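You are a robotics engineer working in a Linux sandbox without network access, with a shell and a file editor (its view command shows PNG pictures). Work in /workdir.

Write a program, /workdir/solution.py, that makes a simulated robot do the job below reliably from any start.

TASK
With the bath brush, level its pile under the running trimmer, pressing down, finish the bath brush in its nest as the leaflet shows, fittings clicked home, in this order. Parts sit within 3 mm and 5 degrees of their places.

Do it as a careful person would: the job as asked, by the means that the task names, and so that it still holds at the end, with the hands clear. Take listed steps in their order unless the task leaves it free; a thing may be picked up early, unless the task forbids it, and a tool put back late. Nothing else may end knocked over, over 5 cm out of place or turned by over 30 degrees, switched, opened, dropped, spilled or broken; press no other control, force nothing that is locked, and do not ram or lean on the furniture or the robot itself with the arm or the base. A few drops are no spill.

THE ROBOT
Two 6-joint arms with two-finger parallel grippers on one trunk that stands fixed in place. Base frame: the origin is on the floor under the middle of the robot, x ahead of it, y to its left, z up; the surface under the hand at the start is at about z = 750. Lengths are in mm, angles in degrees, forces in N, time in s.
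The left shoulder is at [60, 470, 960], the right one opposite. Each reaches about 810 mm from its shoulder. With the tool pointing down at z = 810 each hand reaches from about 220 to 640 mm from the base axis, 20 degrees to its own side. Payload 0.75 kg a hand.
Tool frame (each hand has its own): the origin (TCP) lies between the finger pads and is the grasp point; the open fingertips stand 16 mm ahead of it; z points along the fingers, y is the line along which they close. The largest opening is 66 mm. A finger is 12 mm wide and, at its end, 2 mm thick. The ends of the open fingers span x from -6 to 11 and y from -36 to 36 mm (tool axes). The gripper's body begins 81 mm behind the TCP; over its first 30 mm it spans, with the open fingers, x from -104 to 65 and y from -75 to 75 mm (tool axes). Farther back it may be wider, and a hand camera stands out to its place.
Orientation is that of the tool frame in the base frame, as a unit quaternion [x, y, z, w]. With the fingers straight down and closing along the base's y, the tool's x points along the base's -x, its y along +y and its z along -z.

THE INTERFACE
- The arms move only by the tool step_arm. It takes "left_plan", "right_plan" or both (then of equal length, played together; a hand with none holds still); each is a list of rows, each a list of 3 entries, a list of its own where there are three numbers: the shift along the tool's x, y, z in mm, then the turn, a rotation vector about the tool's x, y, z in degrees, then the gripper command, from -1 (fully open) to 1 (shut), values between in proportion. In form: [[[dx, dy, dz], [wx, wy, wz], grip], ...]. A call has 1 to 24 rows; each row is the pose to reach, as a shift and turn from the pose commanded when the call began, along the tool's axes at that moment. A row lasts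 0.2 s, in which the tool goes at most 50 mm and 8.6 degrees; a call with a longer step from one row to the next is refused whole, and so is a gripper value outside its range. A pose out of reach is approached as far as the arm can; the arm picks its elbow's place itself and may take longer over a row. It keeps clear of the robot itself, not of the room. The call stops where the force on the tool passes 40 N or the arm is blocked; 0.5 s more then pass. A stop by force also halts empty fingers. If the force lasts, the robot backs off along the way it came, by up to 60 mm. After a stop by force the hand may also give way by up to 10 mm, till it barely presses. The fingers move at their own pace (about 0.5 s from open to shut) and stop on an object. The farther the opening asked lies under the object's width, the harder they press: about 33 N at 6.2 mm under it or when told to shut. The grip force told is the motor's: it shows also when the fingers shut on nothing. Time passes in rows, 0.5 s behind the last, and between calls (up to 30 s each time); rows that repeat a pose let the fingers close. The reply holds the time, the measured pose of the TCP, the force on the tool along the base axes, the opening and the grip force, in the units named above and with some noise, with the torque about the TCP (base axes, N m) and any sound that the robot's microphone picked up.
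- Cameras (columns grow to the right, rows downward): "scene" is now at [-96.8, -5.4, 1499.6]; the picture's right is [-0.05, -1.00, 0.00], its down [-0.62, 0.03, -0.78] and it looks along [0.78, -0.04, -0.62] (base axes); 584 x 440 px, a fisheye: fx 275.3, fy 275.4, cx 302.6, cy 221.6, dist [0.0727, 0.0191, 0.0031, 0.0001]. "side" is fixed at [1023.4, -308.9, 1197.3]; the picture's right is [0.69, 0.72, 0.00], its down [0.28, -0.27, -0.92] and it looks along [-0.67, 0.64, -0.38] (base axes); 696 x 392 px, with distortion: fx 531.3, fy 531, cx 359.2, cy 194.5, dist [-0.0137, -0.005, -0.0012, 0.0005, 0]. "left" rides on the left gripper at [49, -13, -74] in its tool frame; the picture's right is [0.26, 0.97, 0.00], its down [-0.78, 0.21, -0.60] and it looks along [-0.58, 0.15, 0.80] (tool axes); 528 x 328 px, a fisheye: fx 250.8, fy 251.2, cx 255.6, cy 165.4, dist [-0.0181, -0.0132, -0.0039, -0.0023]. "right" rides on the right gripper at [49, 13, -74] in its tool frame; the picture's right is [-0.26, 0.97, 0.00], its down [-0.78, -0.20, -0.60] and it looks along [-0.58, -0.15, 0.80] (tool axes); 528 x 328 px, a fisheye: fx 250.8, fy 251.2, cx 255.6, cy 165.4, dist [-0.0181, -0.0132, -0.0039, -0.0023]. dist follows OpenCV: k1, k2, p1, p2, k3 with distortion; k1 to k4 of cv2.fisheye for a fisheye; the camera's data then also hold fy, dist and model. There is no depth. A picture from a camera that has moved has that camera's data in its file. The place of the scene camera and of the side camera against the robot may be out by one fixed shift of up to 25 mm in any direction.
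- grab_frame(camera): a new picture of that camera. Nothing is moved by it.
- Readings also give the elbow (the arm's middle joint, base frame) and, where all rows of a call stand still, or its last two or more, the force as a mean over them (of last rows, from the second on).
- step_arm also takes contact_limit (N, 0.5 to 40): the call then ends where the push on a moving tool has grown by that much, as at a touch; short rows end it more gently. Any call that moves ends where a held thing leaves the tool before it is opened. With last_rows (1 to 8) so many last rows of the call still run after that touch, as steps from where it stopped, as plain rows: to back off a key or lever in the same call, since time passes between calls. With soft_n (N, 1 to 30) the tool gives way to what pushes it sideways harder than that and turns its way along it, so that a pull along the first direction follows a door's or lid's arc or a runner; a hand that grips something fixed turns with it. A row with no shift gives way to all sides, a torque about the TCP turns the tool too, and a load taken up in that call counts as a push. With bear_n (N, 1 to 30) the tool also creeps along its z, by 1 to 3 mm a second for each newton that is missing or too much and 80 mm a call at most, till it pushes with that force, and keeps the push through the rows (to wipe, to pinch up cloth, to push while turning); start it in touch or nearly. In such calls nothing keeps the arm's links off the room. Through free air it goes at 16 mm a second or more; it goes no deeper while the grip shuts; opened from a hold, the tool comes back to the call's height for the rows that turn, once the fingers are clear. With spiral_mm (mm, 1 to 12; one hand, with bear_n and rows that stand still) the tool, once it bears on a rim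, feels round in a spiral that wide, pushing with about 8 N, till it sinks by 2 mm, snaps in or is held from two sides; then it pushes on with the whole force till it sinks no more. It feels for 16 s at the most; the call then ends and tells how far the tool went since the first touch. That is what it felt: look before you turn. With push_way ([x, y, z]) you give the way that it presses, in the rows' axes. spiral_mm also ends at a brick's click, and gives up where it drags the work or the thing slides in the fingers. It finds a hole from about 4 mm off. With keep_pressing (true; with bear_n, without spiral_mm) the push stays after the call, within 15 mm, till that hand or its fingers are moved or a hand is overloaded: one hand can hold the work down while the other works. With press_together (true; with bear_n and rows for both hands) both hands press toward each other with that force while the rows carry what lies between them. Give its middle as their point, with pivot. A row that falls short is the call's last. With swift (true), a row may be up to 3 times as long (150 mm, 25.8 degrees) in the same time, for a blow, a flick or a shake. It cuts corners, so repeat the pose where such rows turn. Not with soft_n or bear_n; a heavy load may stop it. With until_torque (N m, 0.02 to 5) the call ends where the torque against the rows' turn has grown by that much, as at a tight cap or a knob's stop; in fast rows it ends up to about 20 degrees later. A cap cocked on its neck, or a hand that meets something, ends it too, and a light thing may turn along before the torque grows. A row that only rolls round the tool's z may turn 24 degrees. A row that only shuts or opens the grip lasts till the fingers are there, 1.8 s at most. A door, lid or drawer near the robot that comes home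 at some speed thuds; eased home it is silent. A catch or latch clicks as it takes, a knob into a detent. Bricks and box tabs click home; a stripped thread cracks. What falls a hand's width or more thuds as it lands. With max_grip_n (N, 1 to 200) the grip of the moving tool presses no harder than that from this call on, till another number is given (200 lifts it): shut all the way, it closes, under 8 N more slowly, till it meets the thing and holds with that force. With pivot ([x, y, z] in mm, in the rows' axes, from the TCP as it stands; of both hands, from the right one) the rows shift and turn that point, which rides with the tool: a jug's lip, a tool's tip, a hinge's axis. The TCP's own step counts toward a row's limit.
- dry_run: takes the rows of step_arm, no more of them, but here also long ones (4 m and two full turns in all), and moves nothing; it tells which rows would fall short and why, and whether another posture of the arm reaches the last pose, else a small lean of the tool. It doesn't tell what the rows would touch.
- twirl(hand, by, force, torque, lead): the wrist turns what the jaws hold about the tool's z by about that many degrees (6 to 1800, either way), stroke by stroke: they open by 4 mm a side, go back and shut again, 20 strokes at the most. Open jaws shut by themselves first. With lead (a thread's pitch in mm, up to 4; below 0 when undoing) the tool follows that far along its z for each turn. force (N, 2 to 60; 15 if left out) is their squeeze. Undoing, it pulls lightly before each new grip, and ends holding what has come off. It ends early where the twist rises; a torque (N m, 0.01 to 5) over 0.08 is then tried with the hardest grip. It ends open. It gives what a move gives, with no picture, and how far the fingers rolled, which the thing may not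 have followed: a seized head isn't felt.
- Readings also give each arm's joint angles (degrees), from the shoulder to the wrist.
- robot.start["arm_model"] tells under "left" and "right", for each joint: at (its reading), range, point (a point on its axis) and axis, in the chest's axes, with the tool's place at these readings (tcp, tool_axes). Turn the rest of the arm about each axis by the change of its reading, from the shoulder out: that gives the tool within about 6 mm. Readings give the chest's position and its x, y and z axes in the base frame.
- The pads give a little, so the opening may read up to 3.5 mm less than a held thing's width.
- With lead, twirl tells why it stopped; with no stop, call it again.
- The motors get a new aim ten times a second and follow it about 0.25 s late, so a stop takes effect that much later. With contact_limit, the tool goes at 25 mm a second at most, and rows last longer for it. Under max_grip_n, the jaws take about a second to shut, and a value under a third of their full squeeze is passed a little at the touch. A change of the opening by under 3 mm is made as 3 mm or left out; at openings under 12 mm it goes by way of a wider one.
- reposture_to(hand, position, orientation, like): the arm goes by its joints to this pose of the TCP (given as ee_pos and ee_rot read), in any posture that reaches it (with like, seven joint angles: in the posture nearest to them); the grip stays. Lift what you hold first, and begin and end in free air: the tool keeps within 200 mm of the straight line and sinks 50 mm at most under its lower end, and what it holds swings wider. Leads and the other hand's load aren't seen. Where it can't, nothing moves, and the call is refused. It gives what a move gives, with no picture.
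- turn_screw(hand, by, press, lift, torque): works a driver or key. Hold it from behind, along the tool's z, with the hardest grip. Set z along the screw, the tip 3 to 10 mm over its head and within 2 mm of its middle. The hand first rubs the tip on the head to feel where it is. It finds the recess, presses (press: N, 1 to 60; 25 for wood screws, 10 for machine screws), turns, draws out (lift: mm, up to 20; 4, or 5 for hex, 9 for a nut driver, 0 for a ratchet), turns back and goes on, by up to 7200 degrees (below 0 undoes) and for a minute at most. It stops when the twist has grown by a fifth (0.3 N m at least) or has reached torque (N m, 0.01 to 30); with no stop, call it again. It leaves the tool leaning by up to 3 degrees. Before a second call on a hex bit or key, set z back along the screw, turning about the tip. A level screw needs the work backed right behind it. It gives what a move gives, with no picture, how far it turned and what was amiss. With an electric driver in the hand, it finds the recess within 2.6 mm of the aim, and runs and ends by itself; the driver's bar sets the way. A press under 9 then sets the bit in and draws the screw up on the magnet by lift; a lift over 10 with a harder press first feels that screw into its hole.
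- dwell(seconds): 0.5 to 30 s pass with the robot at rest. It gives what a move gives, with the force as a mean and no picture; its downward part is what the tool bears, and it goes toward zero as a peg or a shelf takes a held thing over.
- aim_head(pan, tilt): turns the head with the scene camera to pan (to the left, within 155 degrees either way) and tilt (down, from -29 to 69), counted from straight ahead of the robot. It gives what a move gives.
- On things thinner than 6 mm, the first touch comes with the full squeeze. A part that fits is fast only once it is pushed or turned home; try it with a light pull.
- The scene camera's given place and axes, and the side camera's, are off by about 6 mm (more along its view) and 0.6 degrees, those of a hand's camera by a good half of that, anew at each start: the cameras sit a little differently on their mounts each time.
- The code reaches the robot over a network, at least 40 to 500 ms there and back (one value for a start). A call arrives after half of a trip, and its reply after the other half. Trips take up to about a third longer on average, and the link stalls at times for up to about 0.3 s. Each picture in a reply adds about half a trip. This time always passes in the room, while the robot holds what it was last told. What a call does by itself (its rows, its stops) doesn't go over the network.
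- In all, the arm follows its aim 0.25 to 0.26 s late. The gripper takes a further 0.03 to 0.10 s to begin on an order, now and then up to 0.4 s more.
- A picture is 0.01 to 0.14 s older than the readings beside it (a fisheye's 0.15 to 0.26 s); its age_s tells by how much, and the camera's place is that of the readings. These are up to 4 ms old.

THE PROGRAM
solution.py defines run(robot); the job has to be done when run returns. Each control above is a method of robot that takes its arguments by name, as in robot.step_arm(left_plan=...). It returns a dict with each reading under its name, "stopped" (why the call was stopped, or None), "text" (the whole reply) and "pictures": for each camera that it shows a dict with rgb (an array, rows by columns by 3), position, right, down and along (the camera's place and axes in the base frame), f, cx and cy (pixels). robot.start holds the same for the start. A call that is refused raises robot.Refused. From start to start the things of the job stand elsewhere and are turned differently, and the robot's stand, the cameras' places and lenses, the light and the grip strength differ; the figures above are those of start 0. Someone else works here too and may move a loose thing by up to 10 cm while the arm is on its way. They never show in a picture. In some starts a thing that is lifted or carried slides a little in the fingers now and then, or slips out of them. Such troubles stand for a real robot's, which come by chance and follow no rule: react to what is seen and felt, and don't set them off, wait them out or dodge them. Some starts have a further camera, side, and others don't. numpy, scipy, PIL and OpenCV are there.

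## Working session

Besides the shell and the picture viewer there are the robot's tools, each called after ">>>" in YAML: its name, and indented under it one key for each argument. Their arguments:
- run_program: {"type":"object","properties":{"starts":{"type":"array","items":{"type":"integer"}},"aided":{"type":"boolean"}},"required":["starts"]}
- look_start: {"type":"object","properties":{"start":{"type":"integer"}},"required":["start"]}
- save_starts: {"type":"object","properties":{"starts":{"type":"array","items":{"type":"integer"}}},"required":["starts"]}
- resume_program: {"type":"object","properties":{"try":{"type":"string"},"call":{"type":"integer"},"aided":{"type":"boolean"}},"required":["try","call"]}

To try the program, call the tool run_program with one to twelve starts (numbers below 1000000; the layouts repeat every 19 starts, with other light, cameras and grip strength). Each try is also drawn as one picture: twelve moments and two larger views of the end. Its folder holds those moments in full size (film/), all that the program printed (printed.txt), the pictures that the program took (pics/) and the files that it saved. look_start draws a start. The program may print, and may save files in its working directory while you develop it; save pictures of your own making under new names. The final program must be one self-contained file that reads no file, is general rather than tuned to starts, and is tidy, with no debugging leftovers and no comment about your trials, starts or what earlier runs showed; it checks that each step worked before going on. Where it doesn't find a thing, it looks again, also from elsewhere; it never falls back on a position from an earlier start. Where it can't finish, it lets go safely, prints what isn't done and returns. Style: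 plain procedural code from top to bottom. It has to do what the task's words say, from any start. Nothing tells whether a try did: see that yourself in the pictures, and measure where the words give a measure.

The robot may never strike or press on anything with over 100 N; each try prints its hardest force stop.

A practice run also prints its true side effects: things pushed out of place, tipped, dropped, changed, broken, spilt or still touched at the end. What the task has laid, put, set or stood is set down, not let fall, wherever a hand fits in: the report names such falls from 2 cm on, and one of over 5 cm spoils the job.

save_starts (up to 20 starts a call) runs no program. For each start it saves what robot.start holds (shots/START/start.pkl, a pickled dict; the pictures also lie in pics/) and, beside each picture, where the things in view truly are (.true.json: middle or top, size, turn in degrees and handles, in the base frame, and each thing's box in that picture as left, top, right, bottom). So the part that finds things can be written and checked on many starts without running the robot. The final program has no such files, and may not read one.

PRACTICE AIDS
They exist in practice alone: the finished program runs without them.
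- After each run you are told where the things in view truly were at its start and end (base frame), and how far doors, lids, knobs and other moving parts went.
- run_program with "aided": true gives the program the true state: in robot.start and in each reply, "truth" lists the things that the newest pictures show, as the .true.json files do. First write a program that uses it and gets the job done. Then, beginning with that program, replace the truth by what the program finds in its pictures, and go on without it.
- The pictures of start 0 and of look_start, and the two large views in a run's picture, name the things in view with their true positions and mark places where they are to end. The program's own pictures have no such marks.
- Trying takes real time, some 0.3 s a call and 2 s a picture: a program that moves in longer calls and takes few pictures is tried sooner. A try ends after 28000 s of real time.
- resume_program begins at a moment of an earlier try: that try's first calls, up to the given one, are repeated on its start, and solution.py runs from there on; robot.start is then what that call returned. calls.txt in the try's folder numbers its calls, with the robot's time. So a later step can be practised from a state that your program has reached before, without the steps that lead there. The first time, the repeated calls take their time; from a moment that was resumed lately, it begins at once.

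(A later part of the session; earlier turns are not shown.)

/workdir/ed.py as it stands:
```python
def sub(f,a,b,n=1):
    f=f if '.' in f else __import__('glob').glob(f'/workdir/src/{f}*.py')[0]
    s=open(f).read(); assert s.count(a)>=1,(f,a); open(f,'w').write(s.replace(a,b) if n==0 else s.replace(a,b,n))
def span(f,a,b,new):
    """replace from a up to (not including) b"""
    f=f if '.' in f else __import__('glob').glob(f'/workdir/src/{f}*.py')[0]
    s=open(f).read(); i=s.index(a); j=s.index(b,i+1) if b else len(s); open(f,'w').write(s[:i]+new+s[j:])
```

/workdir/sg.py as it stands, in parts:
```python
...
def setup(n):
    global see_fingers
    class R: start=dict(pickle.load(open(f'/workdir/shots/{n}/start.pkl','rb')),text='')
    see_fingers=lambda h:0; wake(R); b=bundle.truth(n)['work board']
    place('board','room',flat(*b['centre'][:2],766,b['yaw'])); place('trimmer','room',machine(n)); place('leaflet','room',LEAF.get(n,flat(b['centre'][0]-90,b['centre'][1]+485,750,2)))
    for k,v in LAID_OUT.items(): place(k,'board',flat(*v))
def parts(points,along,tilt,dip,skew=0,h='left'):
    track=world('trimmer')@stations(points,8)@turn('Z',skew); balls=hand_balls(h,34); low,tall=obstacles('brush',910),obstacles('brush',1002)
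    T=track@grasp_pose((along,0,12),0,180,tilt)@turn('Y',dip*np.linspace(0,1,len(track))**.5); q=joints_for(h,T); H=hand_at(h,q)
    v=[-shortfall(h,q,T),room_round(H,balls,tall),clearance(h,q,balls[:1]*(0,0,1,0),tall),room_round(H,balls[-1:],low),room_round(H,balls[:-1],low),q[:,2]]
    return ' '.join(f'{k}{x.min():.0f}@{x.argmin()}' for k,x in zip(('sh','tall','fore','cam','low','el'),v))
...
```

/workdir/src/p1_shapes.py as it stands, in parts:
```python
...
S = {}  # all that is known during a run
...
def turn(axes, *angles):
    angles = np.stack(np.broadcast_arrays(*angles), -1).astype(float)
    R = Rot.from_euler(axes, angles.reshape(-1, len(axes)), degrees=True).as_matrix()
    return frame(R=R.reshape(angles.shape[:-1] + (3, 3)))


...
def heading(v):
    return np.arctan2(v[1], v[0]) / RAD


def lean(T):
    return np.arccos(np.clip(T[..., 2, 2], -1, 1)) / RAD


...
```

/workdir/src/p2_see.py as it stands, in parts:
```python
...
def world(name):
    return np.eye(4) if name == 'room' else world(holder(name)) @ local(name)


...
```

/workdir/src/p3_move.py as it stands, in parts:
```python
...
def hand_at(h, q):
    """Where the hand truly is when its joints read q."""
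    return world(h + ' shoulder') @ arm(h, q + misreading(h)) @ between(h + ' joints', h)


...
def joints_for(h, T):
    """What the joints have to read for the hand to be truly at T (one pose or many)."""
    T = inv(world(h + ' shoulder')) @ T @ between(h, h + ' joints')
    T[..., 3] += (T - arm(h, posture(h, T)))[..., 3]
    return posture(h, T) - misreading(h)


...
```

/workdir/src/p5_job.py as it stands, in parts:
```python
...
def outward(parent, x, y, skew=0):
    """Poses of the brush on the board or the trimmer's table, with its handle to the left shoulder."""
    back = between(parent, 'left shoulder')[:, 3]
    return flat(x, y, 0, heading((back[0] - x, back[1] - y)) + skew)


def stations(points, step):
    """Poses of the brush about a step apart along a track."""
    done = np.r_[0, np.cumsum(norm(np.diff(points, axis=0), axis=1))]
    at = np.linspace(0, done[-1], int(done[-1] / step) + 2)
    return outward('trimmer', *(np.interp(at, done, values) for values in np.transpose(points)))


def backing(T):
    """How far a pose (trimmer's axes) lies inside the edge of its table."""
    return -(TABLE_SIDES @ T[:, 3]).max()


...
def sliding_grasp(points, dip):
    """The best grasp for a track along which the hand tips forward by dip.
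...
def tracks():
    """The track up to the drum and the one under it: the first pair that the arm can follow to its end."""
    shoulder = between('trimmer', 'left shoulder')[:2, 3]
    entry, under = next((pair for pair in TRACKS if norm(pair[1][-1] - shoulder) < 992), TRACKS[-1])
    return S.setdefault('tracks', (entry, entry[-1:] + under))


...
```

```bash
cd /workdir; cat src/p5*
```

```text
# ---------------------------------------------------------------- taking and setting down

# Where a part is held, how far up the fingers, how wide it is there, by which step the hand
# may be turned round it, and by which turn it looks the same again.
GRASP = {'brush': ((78, 0, 10), 5, 34, 180, 360), 'grip': ((0, 0, 8), 3.5, 24, 180, 180),
         'rivet': ((0, 0, 25.3), 3, 11.5, 15, 15), 'pad': ((0, 0, 15.7), 3, 19.5, 15, 15),
         'eyelet': ((0, 0, 19.9), 3, 18, 15, 15), 'loop': ((0, 0, 24.5), 6, 4.5, 180, 180)}


def across(name):
    return GRASP[kind(name)][2]


def grasp_pose(point, bite, yaw, tilt):
    return flat(*point, yaw) @ turn('Y', 180 - tilt) @ up(bite)


def hindrance(h, T, opening, faces):
    """How far each of many poses is out of reach or cramped, and its joint angles."""
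    q, balls = joints_for(h, T), hand_balls(h, opening)
    balls[:, 3] += np.clip(-0.15 * balls[:, 2] - 2, -2, 12)
    return 10 * shortfall(h, q, T) + 10 * np.maximum(-clearance(h, q, balls, faces), 0), q


def awkwardness(h, T, opening, faces):
    """How badly each of many poses suits fine work, and its joint angles."""
    cost, q = hindrance(h, T, opening, faces)
    straight = np.maximum(60 - q[:, 2], 0) ** 2 + np.maximum(35 - q[:, 4], 0) ** 2
    return cost + 180 - lean(T) + straight / 15 + abs(q[:, 3]) / 3 + abs(q[:, 5]) / 30, q


def choose(name, goal):
    """The hand and the grasp that suit both taking and putting, and that grasp as seen from the goal."""
    point, bite, _, step, alike = GRASP[kind(name)]
    yaw, tilt = grid(range(0, 360, step), range(-40, 41, 8))
    G, faces, options = grasp_pose(point, bite, yaw, tilt), obstacles(name), []
    for h in HANDS:
        (a, qa), (b, qb) = (awkwardness(h, T @ G, across(name) + 16, faces) for T in (world(name), goal))
        cost = 0.6 * a[:, None] + b + 0.08 * abs(qa[:, None] - qb).max(2) + 0.04 * abs(qa - S['q'][h]).max(1)[:, None]
        cost += 2.2 * np.maximum(8 - tilt, 0) * (name not in PART_BALLS)
        cost[(tilt[:, None] != tilt) | ((yaw[:, None] - yaw) % alike != 0)] = np.inf
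        i, j = np.unravel_index(cost.argmin(), cost.shape)
        options.append((cost[i, j], h, G[i], G[j]))
    return min(options, key=lambda option: option[0])[1:]


def viewpoint(h, target, headings, slopes, distances):
    """The easiest pose from which a hand's camera looks past its fingers at a point, and its cost."""
    way, slope, distance, roll = grid(headings, slopes, distances, range(0, 360, 15))
    T = frame(target) @ turn('ZYZ', way, 90 + slope, roll) @ up(-distance) @ turn('X', -15) @ inv(local(h + ' camera'))
    q, balls = joints_for(h, T), hand_balls(h, 66)
    cost = 10 * shortfall(h, q, T) + lacking(35 - clearance(h, q, balls, obstacles()), (50 - q[:, 2]) / 3)
    cost += abs(q[:, 3]) / 5 + abs(q[:, 5]) / 20 + distance / 5
    return cost.min(), T[cost.argmin()]


def look(h, *rough):
    return fit(picture(h), rough=rough)


def spot(h, name, *rough):
    """Make sure that a part is where it is believed to be."""
    if look(h, *rough)[name] < 0.2:
        raise Lost(f'the {name} is not where it was')


def watch(h, *rough, shaken=1.0):
    """Make sure that the hand still holds its part, and see how it lies in the fingers."""
    name = held(h)
    if not -3.8 < width(h) - across(name) < 2:
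        raise Lost(f'the {name} is not in the fingers')
    swing = 5 if GRASP[kind(name)][3] < 180 else 1.5
    doubt(name, shaken * np.array([0.7, 0.15, 0.5, swing / 2, swing, 0.5]), axes=inv(local(name)) @ up(-3))
    before = belief()
    if look(h, *rough, *[name] * (shaken >= 1))[name] < 0.3 and shaken < 5:
        restore(before)
        watch(h, *rough, shaken=5)


def take(h, name, G, as_held=None, above=45):
    """Grasp a part at G. One that looks the same when turned counts as grasped at as_held."""
    S['grip'][h] = 1 - (across(name) + 22) / 33
    travel(h, up(above) @ world(name) @ G)
    spot(h, name, holder(name))
    drive(h, line(h, up(4) @ world(name) @ G), 0.5, learn=0.15)
    spot(h, name)
    settle(h, world(name) @ G, 2 if name == 'brush' else 1.3)
    T = between(h, name) @ G
    jaws(h, 0)
    place(name, h, flat(y=-T[1, 3]) @ T @ inv(G if as_held is None else as_held), (0.3, 0.3, 0.3, 0.5, 0.5, 1))
    watch(h)


def fetch(name, goal):
    """Take a part so that it can be put at a goal. Tells which hand has it."""
    if holder(name) not in HANDS:
        h, G, as_held = choose(name, goal)
        rest(HANDS[h == 'left'])
        take(h, name, G, as_held)
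    return holder(name)


def over(h, parent, seat, by):
    """The pose of the hand that brings its part so far over a seat."""
    return up(by) @ world(parent) @ seat @ inv(local(held(h)))


def offset(name, parent, seat):
    return gap(inv(seat) @ between(parent, name))


def carry(h, parent, seat, by):
    lift(h, 22)
    watch(h)
    travel(h, over(h, parent, seat, by), 0.6)
    watch(h, 'trimmer' if parent == 'trimmer' else 'board')


def aim(h, parent, seat, by, within):
    """Bring the held part by eye to that height over its seat."""
    for _ in range(2):
        drive(h, line(h, over(h, parent, seat, by)), 0.3, learn=0.15)
        watch(h, shaken=0.5)
        if norm(offset(held(h), parent, up(by) @ seat) * (1, 1, 0.4, 0.2, 0.2, 0.3)) < within:
            break


def let_go(h, parent, level=None):
    """Open the fingers and lift them off. A part on a level face lies flat on it."""
    name = held(h)
    T = between(parent, name)
    if level is None:
        place(name, parent, T, (1, 1, 1, 1.5, 1.5, 1.5))
    else:
        place(name, parent, flat(*T[:2, 3], level, heading(T[:, 0])), (1.5, 1.5, 0.2, 0.2, 0.2, 1))
    jaws(h, across(name) + 16)
    lift(h, 25)
    spot(h, name, name)


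def set_down(h, parent, seat, force):
    """Lay the brush down with the hand tilted as when it took it, even where it has drooped in the fingers."""
    G = frame(between('brush', h)[:3, 3], inv(S['nodes']['brush']['T'])[:3, :3])
    drive(h, line(h, world(parent) @ seat @ G), 0.1, (0, 0, -force))
    watch(h, shaken=3)


# ---------------------------------------------------------------- levelling the pile

# Tracks of the brush's head on the trimmer's table, where the drum lies along x = 0: from the edge
# up to the drum, and from there through under it. They sweep the offcuts aside and pass the guide
# post behind the drum. The later ones ask less reach of the arm.
FROM_RIGHT = [(-159, -37), (-96, -36), (-76, -23)]
FROM_LEFT = [(-113, 50), (-107, 40), (-108, -2), (-76, -9)]
TRACKS = [(FROM_RIGHT, [(-64, -16), (-25, -13), (5, -13), (38, -19)]),
          (FROM_LEFT, [(-60, -12), (-25, -12), (5, -4), (22, 12), (38, 30)]),
          (FROM_LEFT, [(-60, -12), (-25, -10), (5, 2), (22, 20), (36, 42)])]
THROUGH = 29  # from this x on, all the pile has been under the drum
TABLE_SIDES = solid(None, TABLE + (0, 0, 500), TABLE - (0, 0, 500))['planes']


def outward(parent, x, y, skew=0):
    """Poses of the brush on the board or the trimmer's table, with its handle to the left shoulder."""
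    back = between(parent, 'left shoulder')[:, 3]
    return flat(x, y, 0, heading((back[0] - x, back[1] - y)) + skew)


def stations(points, step):
    """Poses of the brush about a step apart along a track."""
    done = np.r_[0, np.cumsum(norm(np.diff(points, axis=0), axis=1))]
    at = np.linspace(0, done[-1], int(done[-1] / step) + 2)
    return outward('trimmer', *(np.interp(at, done, values) for values in np.transpose(points)))


def backing(T):
    """How far a pose (trimmer's axes) lies inside the edge of its table."""
    return -(TABLE_SIDES @ T[:, 3]).max()


def turning_place(G):
    """The cost of the best place on the board for the left hand to hold the brush at G, and that place."""
    x, y, skew = grid(np.arange(-180, 181, 10.0), np.arange(-72, 73, 9.0), range(-30, 31, 10))
    seats = outward('board', x, y, skew)
    body = np.array([[0, 0, 4, 42]] + [[along, 0, 4, 18] for along in range(50, 190, 15)])
    room = room_round(world('board') @ seats, body, obstacles('brush', BOARD_Z + 4))
    overhang = (abs(seats @ (90, 0, 0, 1))[:, :2] - (229, 109)).max(1)
    cost = lacking(22 - room, overhang + 10) + abs(y) / 20
    for above in (0, 45):
        cramped, q = hindrance('left', up(above) @ world('board') @ seats @ G, 56, obstacles('brush'))
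        cost += cramped + lacking(q[:, 2] - 135, 70 - q[:, 2], 3 * (abs(q[:, 3]) - 62)) / 20 + abs(q[:, 3]) / 10
    return cost.min(), seats[cost.argmin()]


def carrying_grasp(seat):
    """A grasp from behind that is within reach at a seat on the trimmer's table, and its turning place."""
    options = []
    for tilt in (30, 38, 46, 53, 60):
        grasps = grasp_pose((np.arange(112, 141, 2), 0, 6.5), 0, 180, tilt)
        elbow = joints_for('left', up(20) @ world('trimmer') @ seat @ grasps)[:, 2]
        effort = 2 * grasps[:, 0, 3] + 2 * lacking(46 - elbow) + tilt / 2
        cost, turned = turning_place(grasps[effort.argmin()])
        options.append((cost + effort.min(), grasps[effort.argmin()], turned))
    return min(options, key=lambda option: option[0])[1:]


def sliding_grasp(points, dip):
    """The best grasp for a track along which the hand tips forward by dip.

    The hand has to pass the trimmer's column, and its camera, which hangs low, the table.
    """
    track, balls, options = world('trimmer') @ stations(points, 16), hand_balls('left', across('brush')), []
    low, tall = obstacles('brush', TRIMMER_Z - 80), obstacles('brush', TRIMMER_Z + 12)
    for along, tilt in zip(*grid(range(159, 190, 6), range(44, 91, 2))):
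        G = grasp_pose((along, 0, 11), 0, 180, tilt)
        T = track @ G @ turn('Y', dip * np.linspace(0, 1, len(track)) ** 0.5)
        q = joints_for('left', T)
        hand = hand_at('left', q)
        cost = 20 * shortfall('left', q, T) + lacking(
            (12 - room_round(hand, balls, tall)) / 2, (10 - clearance('left', q, balls[:1], tall)) / 2,
            (14 - room_round(hand, balls[-1:], low)) / 1.5, 4 - room_round(hand, balls, low), (55 - q[:, 2]) / 3)
        options.append((cost.sum() + (along - 159) ** 2 / 25 + tilt / 2, G))
    return min(options, key=lambda option: option[0])[1]


def tracks():
    """The track up to the drum and the one under it: the first pair that the arm can follow to its end."""
    shoulder = between('trimmer', 'left shoulder')[:2, 3]
    entry, under = next((pair for pair in TRACKS if norm(pair[1][-1] - shoulder) < 992), TRACKS[-1])
    return S.setdefault('tracks', (entry, entry[-1:] + under))


def slide(a, b, G, force):
    """Slide the brush from a to b, bearing down as hard as will not tip it over the edge. False if it sticks."""
    down = min(force, 70 / max(5 - min(backing(a @ G), backing(b @ G)), 1))
    way, before = (world('trimmer') @ (b - a) @ G)[:2, 3], width('left')
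    # The push bends the hand up, which would lift the brush's head.
    q = joints_for('left', world('trimmer') @ b @ G @ turn('Y', 0.25 * down))
    if not drive('left', q, 0.15, np.r_[0.18 * (down + 1.5) * way / (norm(way) + 1), -down], learn=0.3 * np.eye(6)[0]):
        raise Trouble('the brush is held up on the trimmer')
    # The brush stays flat and pivots in the fingers.
    node = S['nodes']['brush']
    node['T'] = turn('Y', -world('brush')[2, 0] / RAD) @ node['T']
    behind = (world('left') - hand_at('left', q))[:3, 3] @ world('brush')[:3, 0]
    return behind < 3 and width('left') < before + 0.8


def shove(points):
    """Move the brush along a track on the trimmer's table."""
    G, track = sliding_grasp(points, 0), stations(points, 20)
    take('left', 'brush', G, above=25)
    for a, b in zip(track, track[1:]):
        slide(a, b, G, 0.5)
    watch('left')
    let_go('left', 'trimmer', 0)


def stroke(points):
    """Pass the head under the drum and back, pressing down. Tells whether the pile is level."""
    G, track = sliding_grasp(points, 6), stations(points, 7)
    take('left', 'brush', G, above=25)
    look('right', 'left')
    k, dip = 0, 1.5
    while k < len(track) - 1 and dip < 12:
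        k, dip = k + 1, dip + 0.2
        if not slide(track[k - 1], track[k], G @ turn('Y', dip), 8):
            k, dip = max(k - 3, 0), dip + 2
    look('right', 'left')
    deepest = between('trimmer', 'left')
    back = track[[*range(k, 0, -4), 0]]
    for a, b in zip(back, back[1:]):
        slide(a, b, G @ turn('Y', dip), 8)
    watch('left', shaken=3)
    reached = (deepest @ local('brush'))[0, 3]
    look('right', 'left')
    let_go('left', 'trimmer', 0)
    S['reached'] = reached
    return reached > THROUGH


def to_trimmer(seat):
    """Turn the brush on the board, take it from behind and lay it on the trimmer's table."""
    G, turned = carrying_grasp(seat)
    h = fetch('brush', world('board') @ turned)
    carry(h, 'board', turned, 14)
    set_down(h, 'board', turned, 2)
    let_go(h, 'board', 0)
    rest('right')
    take('left', 'brush', G)
    carry('left', 'trimmer', seat @ flat(165), 20)
    for back, by in ((100, 8), (55, 3), (0, 2)):
        aim('left', 'trimmer', seat @ flat(back), by, 3)
    set_down('left', 'trimmer', seat, 0.5)
    let_go('left', 'trimmer', 0)


def level_pile():
    entry, under = tracks()
    if holder('brush') != 'trimmer':
        to_trimmer(outward('trimmer', *entry[0]))
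    S['grip']['right'] = -1.0
    pile = put(world('trimmer'), (*under[0], 40))
    for slope in (14, 1):
        travel('right', viewpoint('right', pile, range(50, 91, 10), [slope], range(220, 461, 30))[1])
        look('right', 'trimmer', 'left')
    if local('brush')[0, 3] < -95:
        shove(entry)
    if not any(stroke(under) for _ in range(3)):
        raise Trouble('the pile is not level')


def from_trimmer():
    rest('right')
    if local('brush')[0, 3] > -95:
        shove(tracks()[0][::-1])
    G, turned = carrying_grasp(local('brush'))
    take('left', 'brush', G, above=25)
    carry('left', 'board', turned, 25)
    aim('left', 'board', turned, 14, 4)
    set_down('left', 'board', turned, 2)
    let_go('left', 'board', 0)


# ---------------------------------------------------------------- finishing the brush

# For each part: what takes it, where its foot is when it is home, and how deep that is.
SEATS = {'brush': ('board', NEST, 7), 'grip': ('brush', flat(GRIP_X, 0, HANDLE_TOP), 2.5),
         **{f'rivet {k + 2}': ('grip', flat(k * RIVET_PITCH, 0, -11.8), 22.8) for k in (-1, 0, 1)},
         'pad': ('brush', flat(PAD_X, 0, 6.3), 11.7), 'eyelet': ('brush', flat(EYELET_X, 0, 0.7), 17.3),
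         'loop': ('brush', flat(EYELET_X, 0, 9.1), 14)}

# Rocking a fitting in: how far its foot is set back and above the hole, its cant, the push aside and down.
ROCKING = np.vstack([np.linspace((1.2, 5, 20, 0, 0), (1.2, 0.3, 20, 0, 0), 4),
                     np.linspace((1.2, 0, 20, 0, 1), (0, 0, 20, 1.5, 2), 3), [(0, 0, 20, 1.5, 2)] * 2,
                     np.linspace((0, 0, 18, 1.5, 2.5), (0, -1.5, 0, 1.5, 2.5), 10),
                     np.linspace((0, -2, 0, 0.8, 3), (0, -3, 0, 0, 3), 3)])


def unseated(name):
    """How a part is shifted and turned from its seat."""
    return offset(name, *SEATS[name][:2])


def in_nest(within):
    middle = put(inv(NEST) @ between('board', 'brush'), (77, 0, 0)) - (77, 0, 0)
    return holder('brush') == 'board' and norm(middle) < within and abs(unseated('brush')[5]) < 3


def lay_in_nest():
    if holder('brush') == 'trimmer':
        from_trimmer()
    for within in (2, 2, 2.5):
        if in_nest(within):
            return
        near = in_nest(3.5)
        h = fetch('brush', world('board') @ NEST)
        if not near:
            carry(h, 'board', NEST, 18)
            aim(h, 'board', NEST, 10, 1.5)
        set_down(h, 'board', NEST, 1)
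        let_go(h, 'board', 0)
    if not in_nest(3):
        raise Trouble('the brush does not lie in its nest')


def lay_grip():
    parent, seat, depth = SEATS['grip']
    h = fetch('grip', world(parent) @ seat)
    carry(h, parent, seat, 16)
    for attempt in range(5):
        aim(h, parent, seat, depth + 4, 1.3)
        drive(h, line(h, over(h, parent, seat, depth + 1.5), over(h, parent, seat, -1)), 0.06)
        watch(h, shaken=0.5)
        if unseated('grip')[2] < 1.1 + 0.2 * attempt:
            return let_go(h, parent)
        lift(h, 6)
    raise Trouble('the grip does not sink into its bed')


def drop_in(h):
    """Bring the foot of the held fitting straight into its hole."""
    parent, seat, depth = SEATS[held(h)]
    aim(h, parent, seat, depth + 5, 1.5)
    drive(h, line(h, over(h, parent, seat, depth + 2), over(h, parent, seat, depth - 4)), 0.07)


def rock_in(h):
    """Catch the hole with the lower edge of the canted fitting's foot, and rock it upright."""
    parent, seat, depth = SEATS[held(h)]

    def canted(way, back, z, cant):
        mouth = flat(*put(world(parent) @ seat, (0, 0, depth)), way)
        return mouth @ flat(-back, 0, z) @ turn('Y', cant) @ inv(mouth) @ over(h, parent, seat, depth)

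    ways = heading(over(h, parent, seat, 0)[:, 0]) + np.array([90, -90, 0, 180])
    cost = awkwardness(h, canted(ways, 0, 3, 20), width(h), obstacles())[0] + (0, 0, 25, 25)
    way = ways[cost.argmin()]
    drive(h, line(h, canted(way, 1.2, 7, 20)), 0.3, learn=0.15)
    watch(h, shaken=0.5)
    back, z, cant, aside, down = ROCKING.T
    follow(h, joints_for(h, canted(way, back, z, cant)), put(turn('Z', way), np.c_[aside, 0 * aside, -down]))


def sink(h):
    """Lower the held fitting in its hole as far as it goes easily, twisting it where it sticks."""
    name, stuck = held(h), 0
    parent, seat, _ = SEATS[name]
    while unseated(name)[2] > 4 and stuck < 3:
        high = unseated(name)[2]
        low, twist = max(high - 7, 2), (10, 0, -10, 0) * 2 if stuck else (0, 0, 0)
        poses = over(h, parent, seat @ turn('Z', twist), np.linspace(high, low, len(twist) + 1)[1:])
        follow(h, joints_for(h, poses), np.zeros((len(twist), 3)))
        if unseated(name)[2] > (high + low) / 2:
            stuck += 1
            watch(h)


def stand_in(h):
    """Stand the held fitting in its hole."""
    name = held(h)
    parent, seat, depth = SEATS[name]
    carry(h, parent, seat, depth + 14)
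    for attempt in range(8):
        (rock_in if name == 'eyelet' or (attempt + S.get('variant', 0)) % 2 else drop_in)(h)
        jostled()
        watch(h)
        if unseated(name)[2] < depth - 2:
            sink(h)
        if unseated(name)[2] < 8:
            return
        lift(h, depth + 7 - unseated(name)[2])
        watch(h)
    raise Trouble(f'the {name} does not go into its hole')


def jostled():
    doubt('brush', (0.7, 0.7, 0.05, 0.05, 0.05, 0.4))
    doubt('grip', (0.4, 0.4, 0.3, 0.5, 0.2, 0.4))


def click_home(h):
    """Press harder and harder till the click is heard."""
    q = S['q'][h]
    for forces in ((4, 8, 12), (16, 20), (24, 27), (30, 33)):
        if S['clicked'] or not press(h, q, *forces):
            break


def push_home(h, name):
    """Press on a fitting that stands in its hole, with the lower corner of the shut fingers."""
    parent, seat, _ = SEATS[name]
    tilt = np.arange(-40, 41, 4)
    top = max(unseated(name)[2] - 2, 1) + BULK[kind(name)][0]['v'][:, 2].max()
    poses = (seat @ grasp_pose((0, 0, top), 0, heading(-between(parent, h)[:, 0]), tilt)
             @ flat(-np.clip(tilt / 3, -4, 4)))
    T = poses[awkwardness(h, world(parent) @ poses, 0, obstacles(name))[0].argmin()]
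    S['grip'][h] = 1.0
    drive(h, line(h, up(18) @ world(parent) @ T, up(7) @ world(parent) @ T), 0.2, learn=0.15)
    look(h)
    drive(h, line(h, up(3) @ world(parent) @ T, up(-1) @ world(parent) @ T), 0.07)
    click_home(h)
    lift(h, 25)
    jaws(h, 40)
    jostled()
    doubt(name, (0.5, 0.5, 2, 1, 1, 0))
    spot(h, name)


def fit_part(name):
    parent, seat, _ = SEATS[name]
    h = fetch(name, world(parent) @ seat)
    S['clicked'] = False
    stand_in(h)
    if name == 'loop':
        click_home(h)
    watch(h)
    let_go(h, parent)
    for _ in range(4):
        if not S['clicked']:
            push_home(h, name)
    if not S['clicked']:
        raise Trouble(f'the {name} has not clicked home')


def run(robot):
    wake(robot)
    survey()
    level_pile()
    lay_in_nest()
    lay_grip()
    for name in list(LAID_OUT)[2:]:
        fit_part(name)
    lay_in_nest()
    for h in HANDS:
        rest(h)
```

```bash
cd /workdir; cat src/dev.py xf.py build.py ed.py fk.sh ends.sh
```

```text
# ---------------------------------------------------------------- development only
import pickle, time, traceback, base64, zlib, os
from PIL import Image
np.set_printoptions(precision=1, suppress=True, linewidth=220)
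D = dict(n=0, log=[], states={}, pics={})
def say(*a): print(f"[{D['n']} {S.get('reply',{}).get('clock',0):.0f}s]", *a)
def extra(r): return ' | '.join(l[:260] for l in r['text'].split('\n') if l and not l.startswith(('left_','right_','chest','head','clock','stops so far')) and 'joints allow' not in l)
class Spy:
    def __init__(s, robot): s.r = robot; s.start = robot.start; s.Refused = robot.Refused
    def __getattr__(s, k):
        def call(**kw):
            D['states'][D['n']] = zlib.compress(pickle.dumps({a: ({x: y for x, y in b.items() if x != 'pictures'} if a == 'reply' else b) for a, b in S.items() if a != 'robot'}), 1)
            r = getattr(s.r, k)(**kw); D['n'] += 1
            D['log'].append((D['n'], k, kw, {a: b for a, b in r.items() if a != 'pictures'}))
            if k == 'grab_frame': D['pics'][D['n']] = r['pictures'][kw['camera']]
            elif extra(r): say('   TEXT', extra(r))
            if 'truth' in r: D['truth'] = r['truth']
            return r
        return call
def overlay(pic, tag=''):
    o = outline(pic, S['shown']); off, w = edges(pic, o, 2); k = 2
    im = cv2.resize(np.ascontiguousarray(pic['rgb']), None, fx=k, fy=k, interpolation=cv2.INTER_CUBIC)
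    for i, p in enumerate(o['uv']):
        cv2.circle(im, tuple(np.round(((p + .5) * k - .5) * 8).astype(int)), 7, (0, 255, 0) if abs(off[i]) < 1.3 and w[i] > .3 else (255, 0, 255), -1, cv2.LINE_AA, 3)
    Image.fromarray(im).save(f"fit{D['n']:03d}{tag}.jpg", quality=88)
_look = look
def look(h, *a, **k):
    global picture
    keep = picture
    def picture(c): D['pic'] = keep(c); return D['pic']
    try: r = _look(h, *a, **k)
    finally: picture = keep
    overlay(D['pic']); say('look', h[0], ' '.join(f"{k[0] + k[-1]}{v:.2f}" for k, v in r.items() if v > 0), ('held %s' % gap(between(held(h), h) @ turn('Y', 180))) if held(h) else '')
    return r
def tip(h): return world(h)[:3, 3]
def Fr(h): return np.array(S['reply'][h + '_ft_force']).round().astype(int)
_drive = drive
def drive(h, path, speed=1.0, push=(0, 0, 0), **k):
    r = _drive(h, path, speed, push, **k); q = np.atleast_2d(path)[-1]
    D['log'].append((D['n'], 'drive', h, q, S['q'][h].copy(), S['aim'][h].copy(), push if any(push) else None))
    say('drive', h[0], tip(h).round().astype(int), 'miss', tip(h) - hand_at(h, q)[:3, 3], 'F', Fr(h), 'w', width(h), 'q', S['q'][h].round().astype(int), *(['push', np.array(push)] if any(push) else []))
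    return r
_jaws = jaws
def jaws(h, *a, **k):
    p = tip(h); _jaws(h, *a, **k); say('jaws', a, k, width(h), S['reply'][h + '_finger_force'], 'moved', tip(h) - p)
def where(name):
    if name in SEATS and name != 'brush': return offset(name, *SEATS[name][:2])
    return gap(between('trimmer', name)) if world(name)[2, 3] > 950 else offset(name, 'board', NEST)
def wrap(fn, info):
    f = globals()[fn]
    def g(*a, **k):
        try: r = f(*a, **k)
        except Trouble as e: say('>', fn, 'RAISED', repr(e)); raise
        say('>', fn, *info(r, *a, **k)); return r
    globals()[fn] = g
TN = {'brush': 'bath brush', 'grip': 'wooden grip', 'rivet': 'brass rivet', 'pad': 'red thumb pad', 'eyelet': 'steel eyelet', 'loop': 'white hanging loop', 'board': 'work board'}
MID = {'brush': (77, 0, 23), 'grip': (0, 0, 5.5), 'rivet': (0, 0, 13.8), 'pad': (0, 0, 9.7), 'eyelet': (0, 0, 11.2), 'loop': (0, 0, 17.7), 'board': (0, 0, -4)}
def true(name):
    c = put(world(name), MID[kind(name)]); L = [t for t in D.get('truth', []) if t['name'] == TN[kind(name)]]
    if not L: return ''
    t = min(L, key=lambda t: norm(t['centre'] - c))
    return f"TRUE {np.array(t['centre']).astype(int)} yaw {t.get('yaw')} tilt {t.get('tilt')} est-true {c - t['centre']}"
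wrap('take', lambda r, h, name, *a, **k: (h, name, 'in hand', gap(between(name, h) @ turn('Y', 180)), 'w', width(h), true(name)))
wrap('aim', lambda r, h, *a, **k: (held(h), where(held(h)), true(held(h))))
wrap('carry', lambda r, h, *a, **k: (held(h), 'in hand', gap(between(held(h), h) @ turn('Y', 180)), true(held(h))))
for fn in ('sink', 'drop_in', 'rock_in'): wrap(fn, lambda r, h: (held(h), 'in by', round(SEATS[held(h)][2] - where(held(h))[2], 1), where(held(h)), Fr(h), true(held(h))))
wrap('press', lambda r, h, q, *f: (f[-1], between('brush', h)[:3, 3], Fr(h), true(held(h)) if held(h) else ''))
def true_head():
    L = {t['name']: t for t in D.get('truth', [])}
    if 'sanding drum' in L: D['drum'] = L['sanding drum']
    if 'drum' not in D or 'bath brush' not in L: return ''
    B = L['bath brush']; p = put(flat(*B['centre'], B['yaw']), (-77, 0, -23))
    return f"TRUE {put(inv(flat(*D['drum']['centre'][:2], 990)), p).round()} t{B.get('tilt')}"
wrap('slide', lambda r, a, b, G, f: (r, b[:2, 3].round(), round(180 - lean(G), 1), where('brush')[:3], Fr('left'), width('left'), true_head()))
wrap('stroke', lambda r, p: (r, round(S['reached'], 1), true_head()))
wrap('shove', lambda r, p: (where('brush'), true_head()))
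wrap('push_home', lambda r, h, name: (name, S['clicked'], where(name), true(name)))
wrap('lay_grip', lambda r: (where('grip'), true('grip')))
wrap('let_go', lambda r, h, *a: (D['last'], where(D['last']), true(D['last'])))
_let_go = let_go
def let_go(h, *a): D['last'] = held(h); return _let_go(h, *a)
wrap('fit_part', lambda r, name: (name, 'clicked', S['clicked'], where(name), true(name), where('brush')[[0, 1, 5]]))
wrap('lay_in_nest', lambda r: (where('brush'), true('brush')))
wrap('set_down', lambda r, *a, **k: (where('brush'), true('brush')))
wrap('sliding_grasp', lambda r, p, dip: (p[-1], r[0, 3], round(180 - lean(r))))
wrap('carrying_grasp', lambda r, s: (r[0][0, 3], round(180 - lean(r[0])), gap(r[1])[[0, 1, 5]].round(), joints_for('left', world('board') @ r[1] @ r[0]).round()[2:5]))
wrap('choose', lambda r, name, goal: (name, r[0], 'tilt', round(180 - lean(r[1])), joints_for(r[0], world(name) @ r[1]).round(), joints_for(r[0], goal @ r[2]).round()))
_seek = seek
def seek(pic, name, *a, **k):
    r = _seek(pic, name, *a, **k); say('seek', name, round(r, 2), gap(world(name)) if name in S['nodes'] else None)
    if name in S['nodes']: overlay(pic)
    return r
_run = globals().get('run')
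def run(robot):
    robot = Spy(robot); D['truth'] = robot.start.get('truth', [])
    try:
        if 'STATE' in globals():
            S.update(pickle.loads(zlib.decompress(base64.b64decode(STATE))), robot=robot); D['n'] = CALL
        (globals().get('trial') or _run)(robot)
    except Exception: print(traceback.format_exc())
    pickle.dump({k: D[k] for k in ('log', 'states', 'pics')}, open('dev.pkl', 'wb'))
    print(' ' * 3000)
def trial(robot):
    wake(robot); survey(); S['variant'] = sum(map(ord, os.getcwd()[-1])) % 2
    try: level_pile()
    except Trouble as e:
        if 'not level' not in str(e): raise
    lay_in_nest(); lay_grip()
    for name in list(LAID_OUT)[2:]:
        try: fit_part(name)
        except Trouble as e:
            if 'clicked' not in str(e): raise
    lay_in_nest()
    for h in HANDS: rest(h)
    say('END')
"""build.py [final | trial.py | -] [try call]"""
import sys,glob,pickle,base64
a=sys.argv[1:]
s=''.join(open(f).read() for f in sorted(glob.glob('/workdir/src/p[0-9]*.py')))
if a[:1]==['final']: s=s.rstrip()+'\n'
else:
    s+='\n'+open('/workdir/src/dev.py').read()
    if a and a[0]!='-': s+=open(a[0]).read()
    if len(a)>2: s+=f"\nCALL={a[2]}\nSTATE={base64.b64encode(pickle.load(open(f'/workdir/runs/{a[1]}/dev.pkl','rb'))['states'][int(a[2])])!r}\n"
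compile(s,'solution.py','exec'); open('/workdir/solution.py','w').write(s)
def sub(f,a,b,n=1):
    f=f if '.' in f else __import__('glob').glob(f'/workdir/src/{f}*.py')[0]
    s=open(f).read(); assert s.count(a)>=1,(f,a); open(f,'w').write(s.replace(a,b) if n==0 else s.replace(a,b,n))
def span(f,a,b,new):
    """replace from a up to (not including) b"""
    f=f if '.' in f else __import__('glob').glob(f'/workdir/src/{f}*.py')[0]
    s=open(f).read(); i=s.index(a); j=s.index(b,i+1) if b else len(s); open(f,'w').write(s[:i]+new+s[j:])
bash fakeall.sh $1 $2 | cut -c1-260 | awk -v N=${N:-4} '/layout/{printf "\n%s: ",$3;n=0;next} /^\[/{n++; if(n<=N){$1=$2=$3=$4="";printf "%s |",$0}; next} {printf " %s",substr($0,1,W)}' W=${W:-260} | sed -E 's/ +/ /g; s/\[ /[/g; s/ \]/]/g' | head -${H:-20}
for r in runs/$1*; do echo "${r#runs/}: $(grep -E 'RAISED|^(Trouble|Lost|[A-Za-z]*Error)|END|Not done' $r/printed.txt | head -${2:-1} | cut -c1-130 | tr '\n' ';')"; done
```

```bash
cd /workdir; cat w4.py sg.py fakeall.sh; cat lab.py | head -40
```

```text
import numpy as np,sys
from numpy.linalg import norm
from b4 import machine
np.set_printoptions(precision=0,suppress=True,linewidth=200)
TABLE=np.array([[-231.8,-107],[-245.8,35.5],[-135.6,132.2],[146,133.7],[143,-83]])
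E=np.roll(TABLE,-1,0)-TABLE; N=E[:,::-1]*(1,-1)/norm(E,axis=1)[:,None]
cx=lambda a: np.asarray(a,float)[...,0]+1j*np.asarray(a,float)[...,1]
back=lambda W:(((W[...,None]-cx(TABLE))*cx(N).conj()).real).min(-1)
L=np.array([(-51,-41,-15,43),(-120,58,-52,-2),(-128,42,-39,60),(-133,27,-39,-11),(-152,36,-18,53),(-117,46,-40,-25),(-165,39,-25,89),(-140,48,-17,38),(-153,37,-26,41),(-148,31,-37,31),(-120,45,-39,57),(-131,29,-22,38),(-165,24,-19,-3),(-137,42,-6,4),(-111,49,-17,78),(-100,76,-55,-38),(-150,45,-35,68),(-100,32,-5,-18),(-38,-30,-25,80)],float)
rng=np.random.default_rng(0); M=8; K=19*M; lay=np.arange(K)//M
W0=cx(L.reshape(19,2,2))[lay]+cx(rng.normal(size=(K,2,2))*2)
sh=cx([(np.linalg.inv(machine(n))@(60,470,960,1))[:2] for n in range(19)])[lay]
err=cx(rng.normal(size=(K,2))*(2,4)); kap=rng.uniform(.15,.45,(K,1)); R=np.array([29,26.])
def sim(path):
    path=cx(path); W=W0.copy(); u=sh-path[0]; u/=abs(u)
    P=[path[0]+u*b for b in np.arange(135,0,-4)]+[p+0*u for a,b in zip(path,path[1:]) for p in np.linspace(a,b,int(abs(b-a)/4)+2)[:-1]]+[path[-1]+0*u]; jam=np.zeros(K); low=back(W)
    for p0,p1 in zip(P,P[1:]):
        p=(p1+err)[:,None]; u=sh[:,None]-p; u/=abs(u); v=(p1-p0)[:,None]; t=np.clip(((W-p)*u.conj()).real,0,250)
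        for c,r in ((p,41),(p+t*u,np.interp(t,(175,250),(17,45))),(None,R[::-1]),(82+4j,5)):
            if c is None: c=W[:,::-1]; m=abs(W-p)>abs(c-p)
            else: m=1
            d=abs(W-c); n=(W-c)/d; pen=np.maximum(r+R-d,0)*m*(low>0)
            W=W+n*pen+1j*n*np.clip(kap*(v*(1j*n).conj()).real,-.9*pen,.9*pen)
        jam=np.maximum(jam,np.maximum(41+R-abs(W-p),(W.imag+R-135)*(W.real>-140)).max(1)); low=np.minimum(low,back(W))
    return W,low,jam
def cost(path):
    W,low,jam=sim(path); return 100*np.clip((12-low)/20,0,1).max(1).mean()+200*np.clip((jam-2)/8,0,1).mean()+norm(np.diff(path,axis=0),axis=1).sum()/60
def show(path):
    W,low,jam=sim(path); print(np.round(path).astype(int).tolist(),round(cost(path),1),'\n drop',(low.min(1)<2).reshape(19,M).sum(1),'\n jam ',(jam>5).reshape(19,M).sum(1))
if sys.argv[1]!='o':
    for a in sys.argv[1:]: show(np.array(eval(a),float))
    if 0: print(sim(eval(a))[0][::M].round())
else:
    for a in sys.argv[2:]:
        best=np.array(eval(a),float); c=cost(best)
        for k in range(900):
            d=rng.normal(size=best.shape)*rng.choice([4,12,25])*(rng.random(len(best))<.4)[:,None]; d[-1]=0; p=best+d; p[0,1]=min(p[0,1],55); p[0,0]=-113+.53*(p[0,1]-50); p[:,1]=np.clip(p[:,1],np.where(p[:,0]>-60,-24,-50),55); p[:,0]=np.minimum(p[:,0],37)
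            cc=cost(p)
            if cc<c: best,c=p,cc
        show(best)
exec(open('lab.py').read())
from b4 import machine
import bundle
LEAF=pickle.load(open('keep/leaf.pkl','rb'))
def setup(n):
    global see_fingers
    class R: start=dict(pickle.load(open(f'/workdir/shots/{n}/start.pkl','rb')),text='')
    see_fingers=lambda h:0; wake(R); b=bundle.truth(n)['work board']
    place('board','room',flat(*b['centre'][:2],766,b['yaw'])); place('trimmer','room',machine(n)); place('leaflet','room',LEAF.get(n,flat(b['centre'][0]-90,b['centre'][1]+485,750,2)))
    for k,v in LAID_OUT.items(): place(k,'board',flat(*v))
def parts(points,along,tilt,dip,skew=0,h='left'):
    track=world('trimmer')@stations(points,8)@turn('Z',skew); balls=hand_balls(h,34); low,tall=obstacles('brush',910),obstacles('brush',1002)
    T=track@grasp_pose((along,0,12),0,180,tilt)@turn('Y',dip*np.linspace(0,1,len(track))**.5); q=joints_for(h,T); H=hand_at(h,q)
    v=[-shortfall(h,q,T),room_round(H,balls,tall),clearance(h,q,balls[:1]*(0,0,1,0),tall),room_round(H,balls[-1:],low),room_round(H,balls[:-1],low),q[:,2]]
    return ' '.join(f'{k}{x.min():.0f}@{x.argmin()}' for k,x in zip(('sh','tall','fore','cam','low','el'),v))
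if __name__=='__main__':
  P=[(-76,-23),(-64,-16),(-25,-14),(38,-16)]
  for n in (0,9,1,3,12,2,14,6,17):
    setup(n); print(n,between('trimmer','left shoulder')[:2,3].round())
    for a,t in ((171,50),(171,58),(183,58),(183,70),(183,80),(189,86)): print('  ',a,t,parts(P,a,t,7))
export OPENBLAS_NUM_THREADS=1; python build.py ${2:--} && (python fake.py $1 0 1 2 3 4 5 6 7 8 9 >/tmp/f1 2>&1 & python fake.py $1 10 11 12 13 14 15 16 17 18 >/tmp/f2 2>&1; wait); cat /tmp/f1 /tmp/f2 | sed -E 's/np.int64//g; s/[()]//g; s/ +/ /g'
import pickle,zlib,glob,sys,time,os
exec(''.join(open(f).read() for f in sorted(glob.glob('/workdir/src/p[0-9]*.py'))))
np.set_printoptions(precision=2,suppress=True,linewidth=220)
def load(t): return pickle.load(open(f'/workdir/runs/{t}/dev.pkl','rb'))
def state(d,n): S.clear(); S.update(pickle.loads(zlib.decompress(d['states'][n])))
import re
from PIL import Image
def getpic(d,n):
    h=[e[2]['camera'] for e in d['log'] if e[0]==n and e[1]=='grab_frame'][0]
    p=dict(d['pics'][n],camera=h+' camera'); p['dist']=[float(k) for k in p['dist']]; p['smooth']=cv2.GaussianBlur(np.float32(p['rgb']),(0,0),.7); return h,p
def crop(p,h,W=64,H=84,k=2.5,ov=None,tag='',at=(0,0,8),img=None):
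    c=project(p,put(inv(local(h+' camera')),at)); w,hh=int(W*k),int(H*k)
    M=np.array([[k,0,w/2-k*c[0]],[0,k,hh/2-k*c[1]]])
    im=cv2.warpAffine(np.array(p['rgb'] if img is None else img),M,(w,hh),flags=cv2.INTER_CUBIC); im=(255*(im/255.)**0.8).astype(np.uint8)
    if ov:
        for uv in outline(p,ov)['uv'][::2]: cv2.circle(im,tuple(np.round((uv*k+M[:,2])*8).astype(int)),3,(0,255,0),-1,cv2.LINE_AA,3)
    cv2.putText(im,tag,(3,12),0,.4,(255,255,255),1); return im
def sheet(ims,n):
    while len(ims)%n: ims.append(ims[0]*0)
    Image.fromarray(np.vstack([np.hstack(ims[i:i+n]) for i in range(0,len(ims),n)])).save('/tmp/m.jpg',quality=90)
def lines(t,pat): return [(int(l[1:].split()[0]),l) for l in open(f'/workdir/runs/{t}/printed.txt') if re.search(pat,l)]
def runs(p): return [os.path.basename(os.path.dirname(f)) for f in sorted(glob.glob(f'/workdir/runs/{p}*/dev.pkl'))]
```

View /workdir/start0/pics/000_scene.png

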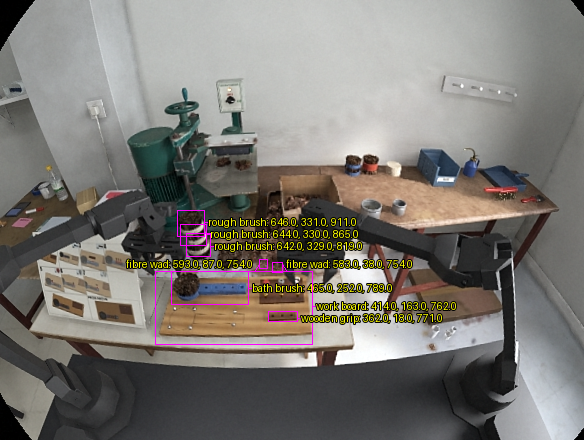

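```bash
cd /workdir; cp -r src src_v3; cat > /tmp/e.py <<'EOF'
from ed import *
span('p5','def stations(','def backing(','''def stations(points, step):
    """Poses of the brush about a step apart along a track."""
    done = np.r_[0, np.cumsum(norm(np.diff(points, axis=0), axis=1))]
    at = np.linspace(0, done[-1], int(done[-1] / step) + 2)
    x, y = (np.interp(at, done, values) for values in np.transpose(points))
    slant = 180 - heading(outward('trimmer', x, y)[:, :, 0].T)
    return outward('trimmer', x, y, np.maximum(slant - np.interp(x, *SLANTS), 0))


''')
sub('p5','THROUGH = 29','''SLANTS = (-100, -40, 8, 36), (32, 20, 20, 30)  # by x: at more slant the drum snatches at the uncut pile
THROUGH = 29''')
EOF
PYTHONPATH=. python /tmp/e.py; cat > s2.py <<'EOF'
import sys
src=open('sg.py').read().split("if __name__")[0]; exec(src)
np.set_printoptions(precision=0,suppress=True,linewidth=220)
for n in map(int,sys.argv[1:] or (0,9,1,3,2,11,6,17,7,5)):
    setup(n); S.pop('tracks',None); e,u=tracks()
    G=sliding_grasp(u,3); a,t=G[0,3],180-lean(G)
    tr=stations(u,7); T=world('trimmer')@tr@G@turn('Y',3); q=joints_for('left',T); H=hand_at('left',q)
    B=inv(world('trimmer'))@H@inv(G@turn('Y',3))
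    k=[abs(tr[:,0,3]-x).argmin() for x in (-76,-26,-8,8,22,40)]
    print(n,u[-1],a,round(t),parts(u,a,t,3),'\n   q3',q[k,2],'q4',q[k,3],'q5',q[k,4],'slant',180-heading(B[k,:,0].T),'y',B[k,1,3],'x',B[k,0,3])
EOF
python s2.py
```

```text
0 (38, -19) 189.0 76 sh-0@5 tall20@14 fore52@15 cam7@15 low7@1 el48@15 
   q3 [89. 75. 70. 62. 56. 48.] q4 [ 0. -0. -0.  0. -0. -0.] q5 [-9. -3. -1.  3.  6.  9.] slant [22. 20. 19. 19. 19. 19.] y [-23. -13. -13. -14. -17. -19.] x [-76. -23.  -9.  11.  25.  38.]
9 (38, -19) 183.0 78 sh-0@11 tall2@14 fore46@13 cam14@15 low2@14 el80@15 
   q3 [108.  96.  93.  88.  84.  80.] q4 [ 2. 32. 31. 22. -0. -0.] q5 [-20. -18. -16. -13. -10.  -8.] slant [27. 20. 20. 22. 24. 24.] y [-23. -14. -14. -16. -17. -19.] x [-76. -23. -10.  10.  25.  38.]
1 (38, -19) 189.0 80 sh-0@12 tall-0@15 fore17@15 cam25@0 low-0@15 el76@15 
   q3 [104.  92.  88.  84.  81.  76.] q4 [18. 45. 45. 40.  8.  0.] q5 [-22. -22. -20. -17. -11.  -9.] slant [27. 20. 20. 21. 26. 27.] y [-23. -13. -13. -15. -18. -19.] x [-76. -23. -10.  11.  24.  38.]
3 (38, -19) 189.0 82 sh-1@11 tall2@15 fore7@3 cam21@0 low-0@11 el59@15 
   q3 [94. 80. 76. 70. 65. 59.] q4 [10. 41. 42. 34. -0. -0.] q5 [-20. -18. -16. -13.  -7.  -4.] slant [27. 20. 20. 22. 26. 25.] y [-23. -14. -14. -17. -17. -19.] x [-76. -23. -10.  10.  25.  38.]
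2 (38, -19) 189.0 84 sh-2@12 tall-1@15 fore2@14 cam17@0 low-3@11 el50@15 
   q3 [87. 71. 67. 61. 57. 50.] q4 [24. 54. 56. 53. 15.  0.] q5 [-21. -21. -19. -16.  -7.  -3.] slant [27. 20. 20. 22. 28. 28.] y [-23. -13. -14. -17. -23. -19.] x [-76. -23. -10.  10.  22.  38.]
11 (38, -19) 189.0 80 sh-1@11 tall10@15 fore3@15 cam13@15 low3@10 el42@15 
   q3 [86. 71. 66. 58. 51. 43.] q4 [ 0. 17. 12.  1. -0.  0.] q5 [-14.  -8.  -6.  -1.   2.   6.] slant [25. 22. 22. 22. 22. 22.] y [-23. -18. -20. -17. -17. -19.] x [-76. -25. -12.  10.  25.  38.]
6 (38, -19) 189.0 82 sh-4@11 tall2@15 fore-4@15 cam19@15 low-1@9 el29@15 
   q3 [80. 65. 60. 49. 41. 29.] q4 [ 3. 40. 34. -4.  0.  0.] q5 [-14. -12. -10.   1.   4.  10.] slant [27. 21. 22. 25. 25. 24.] y [-23. -18. -21. -28. -17. -19.] x [-76. -25. -12.   5.  25.  38.]
17 (38, -19) 189.0 86 sh-8@12 tall3@15 fore-7@15 cam8@12 low-10@12 el35@15 
   q3 [78. 59. 54. 48. 45. 35.] q4 [37. 67. 70. 71. 27. -1.] q5 [-23. -23. -22. -19.  -7.   2.] slant [27. 20. 20. 21. 30. 31.] y [-23. -13. -13. -17. -28. -22.] x [-76. -23. -10.   9.  19.  36.]
7 (38, 30) 189.0 88 sh-3@11 tall6@17 fore-11@16 cam9@11 low-7@11 el36@17 
   q3 [77. 57. 51. 45. 43. 36.] q4 [12. 50. 52. 43.  8.  0.] q5 [-21. -19. -16. -12.  -5.  -1.] slant [27. 20. 21. 22. 26. 24.] y [ -9. -13. -10.  -5.   4.  30.] x [-76. -29.  -9.   7.  17.  38.]
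5 (36, 42) 189.0 88 sh-24@9 tall6@17 fore-19@17 cam0@8 low-12@8 el19@11 
   q3 [67. 42. 26. 19. 22. 19.] q4 [ 29.  72. -67. -59. -18.   0.] q5 [-19. -19.  19.  17.   7.   7.] slant [27. 20. 20. 20. 27. 26.] y [ -9. -12. -13.   4.  12.  42.] x [-76. -30. -16.   6.  18.  36.]
```

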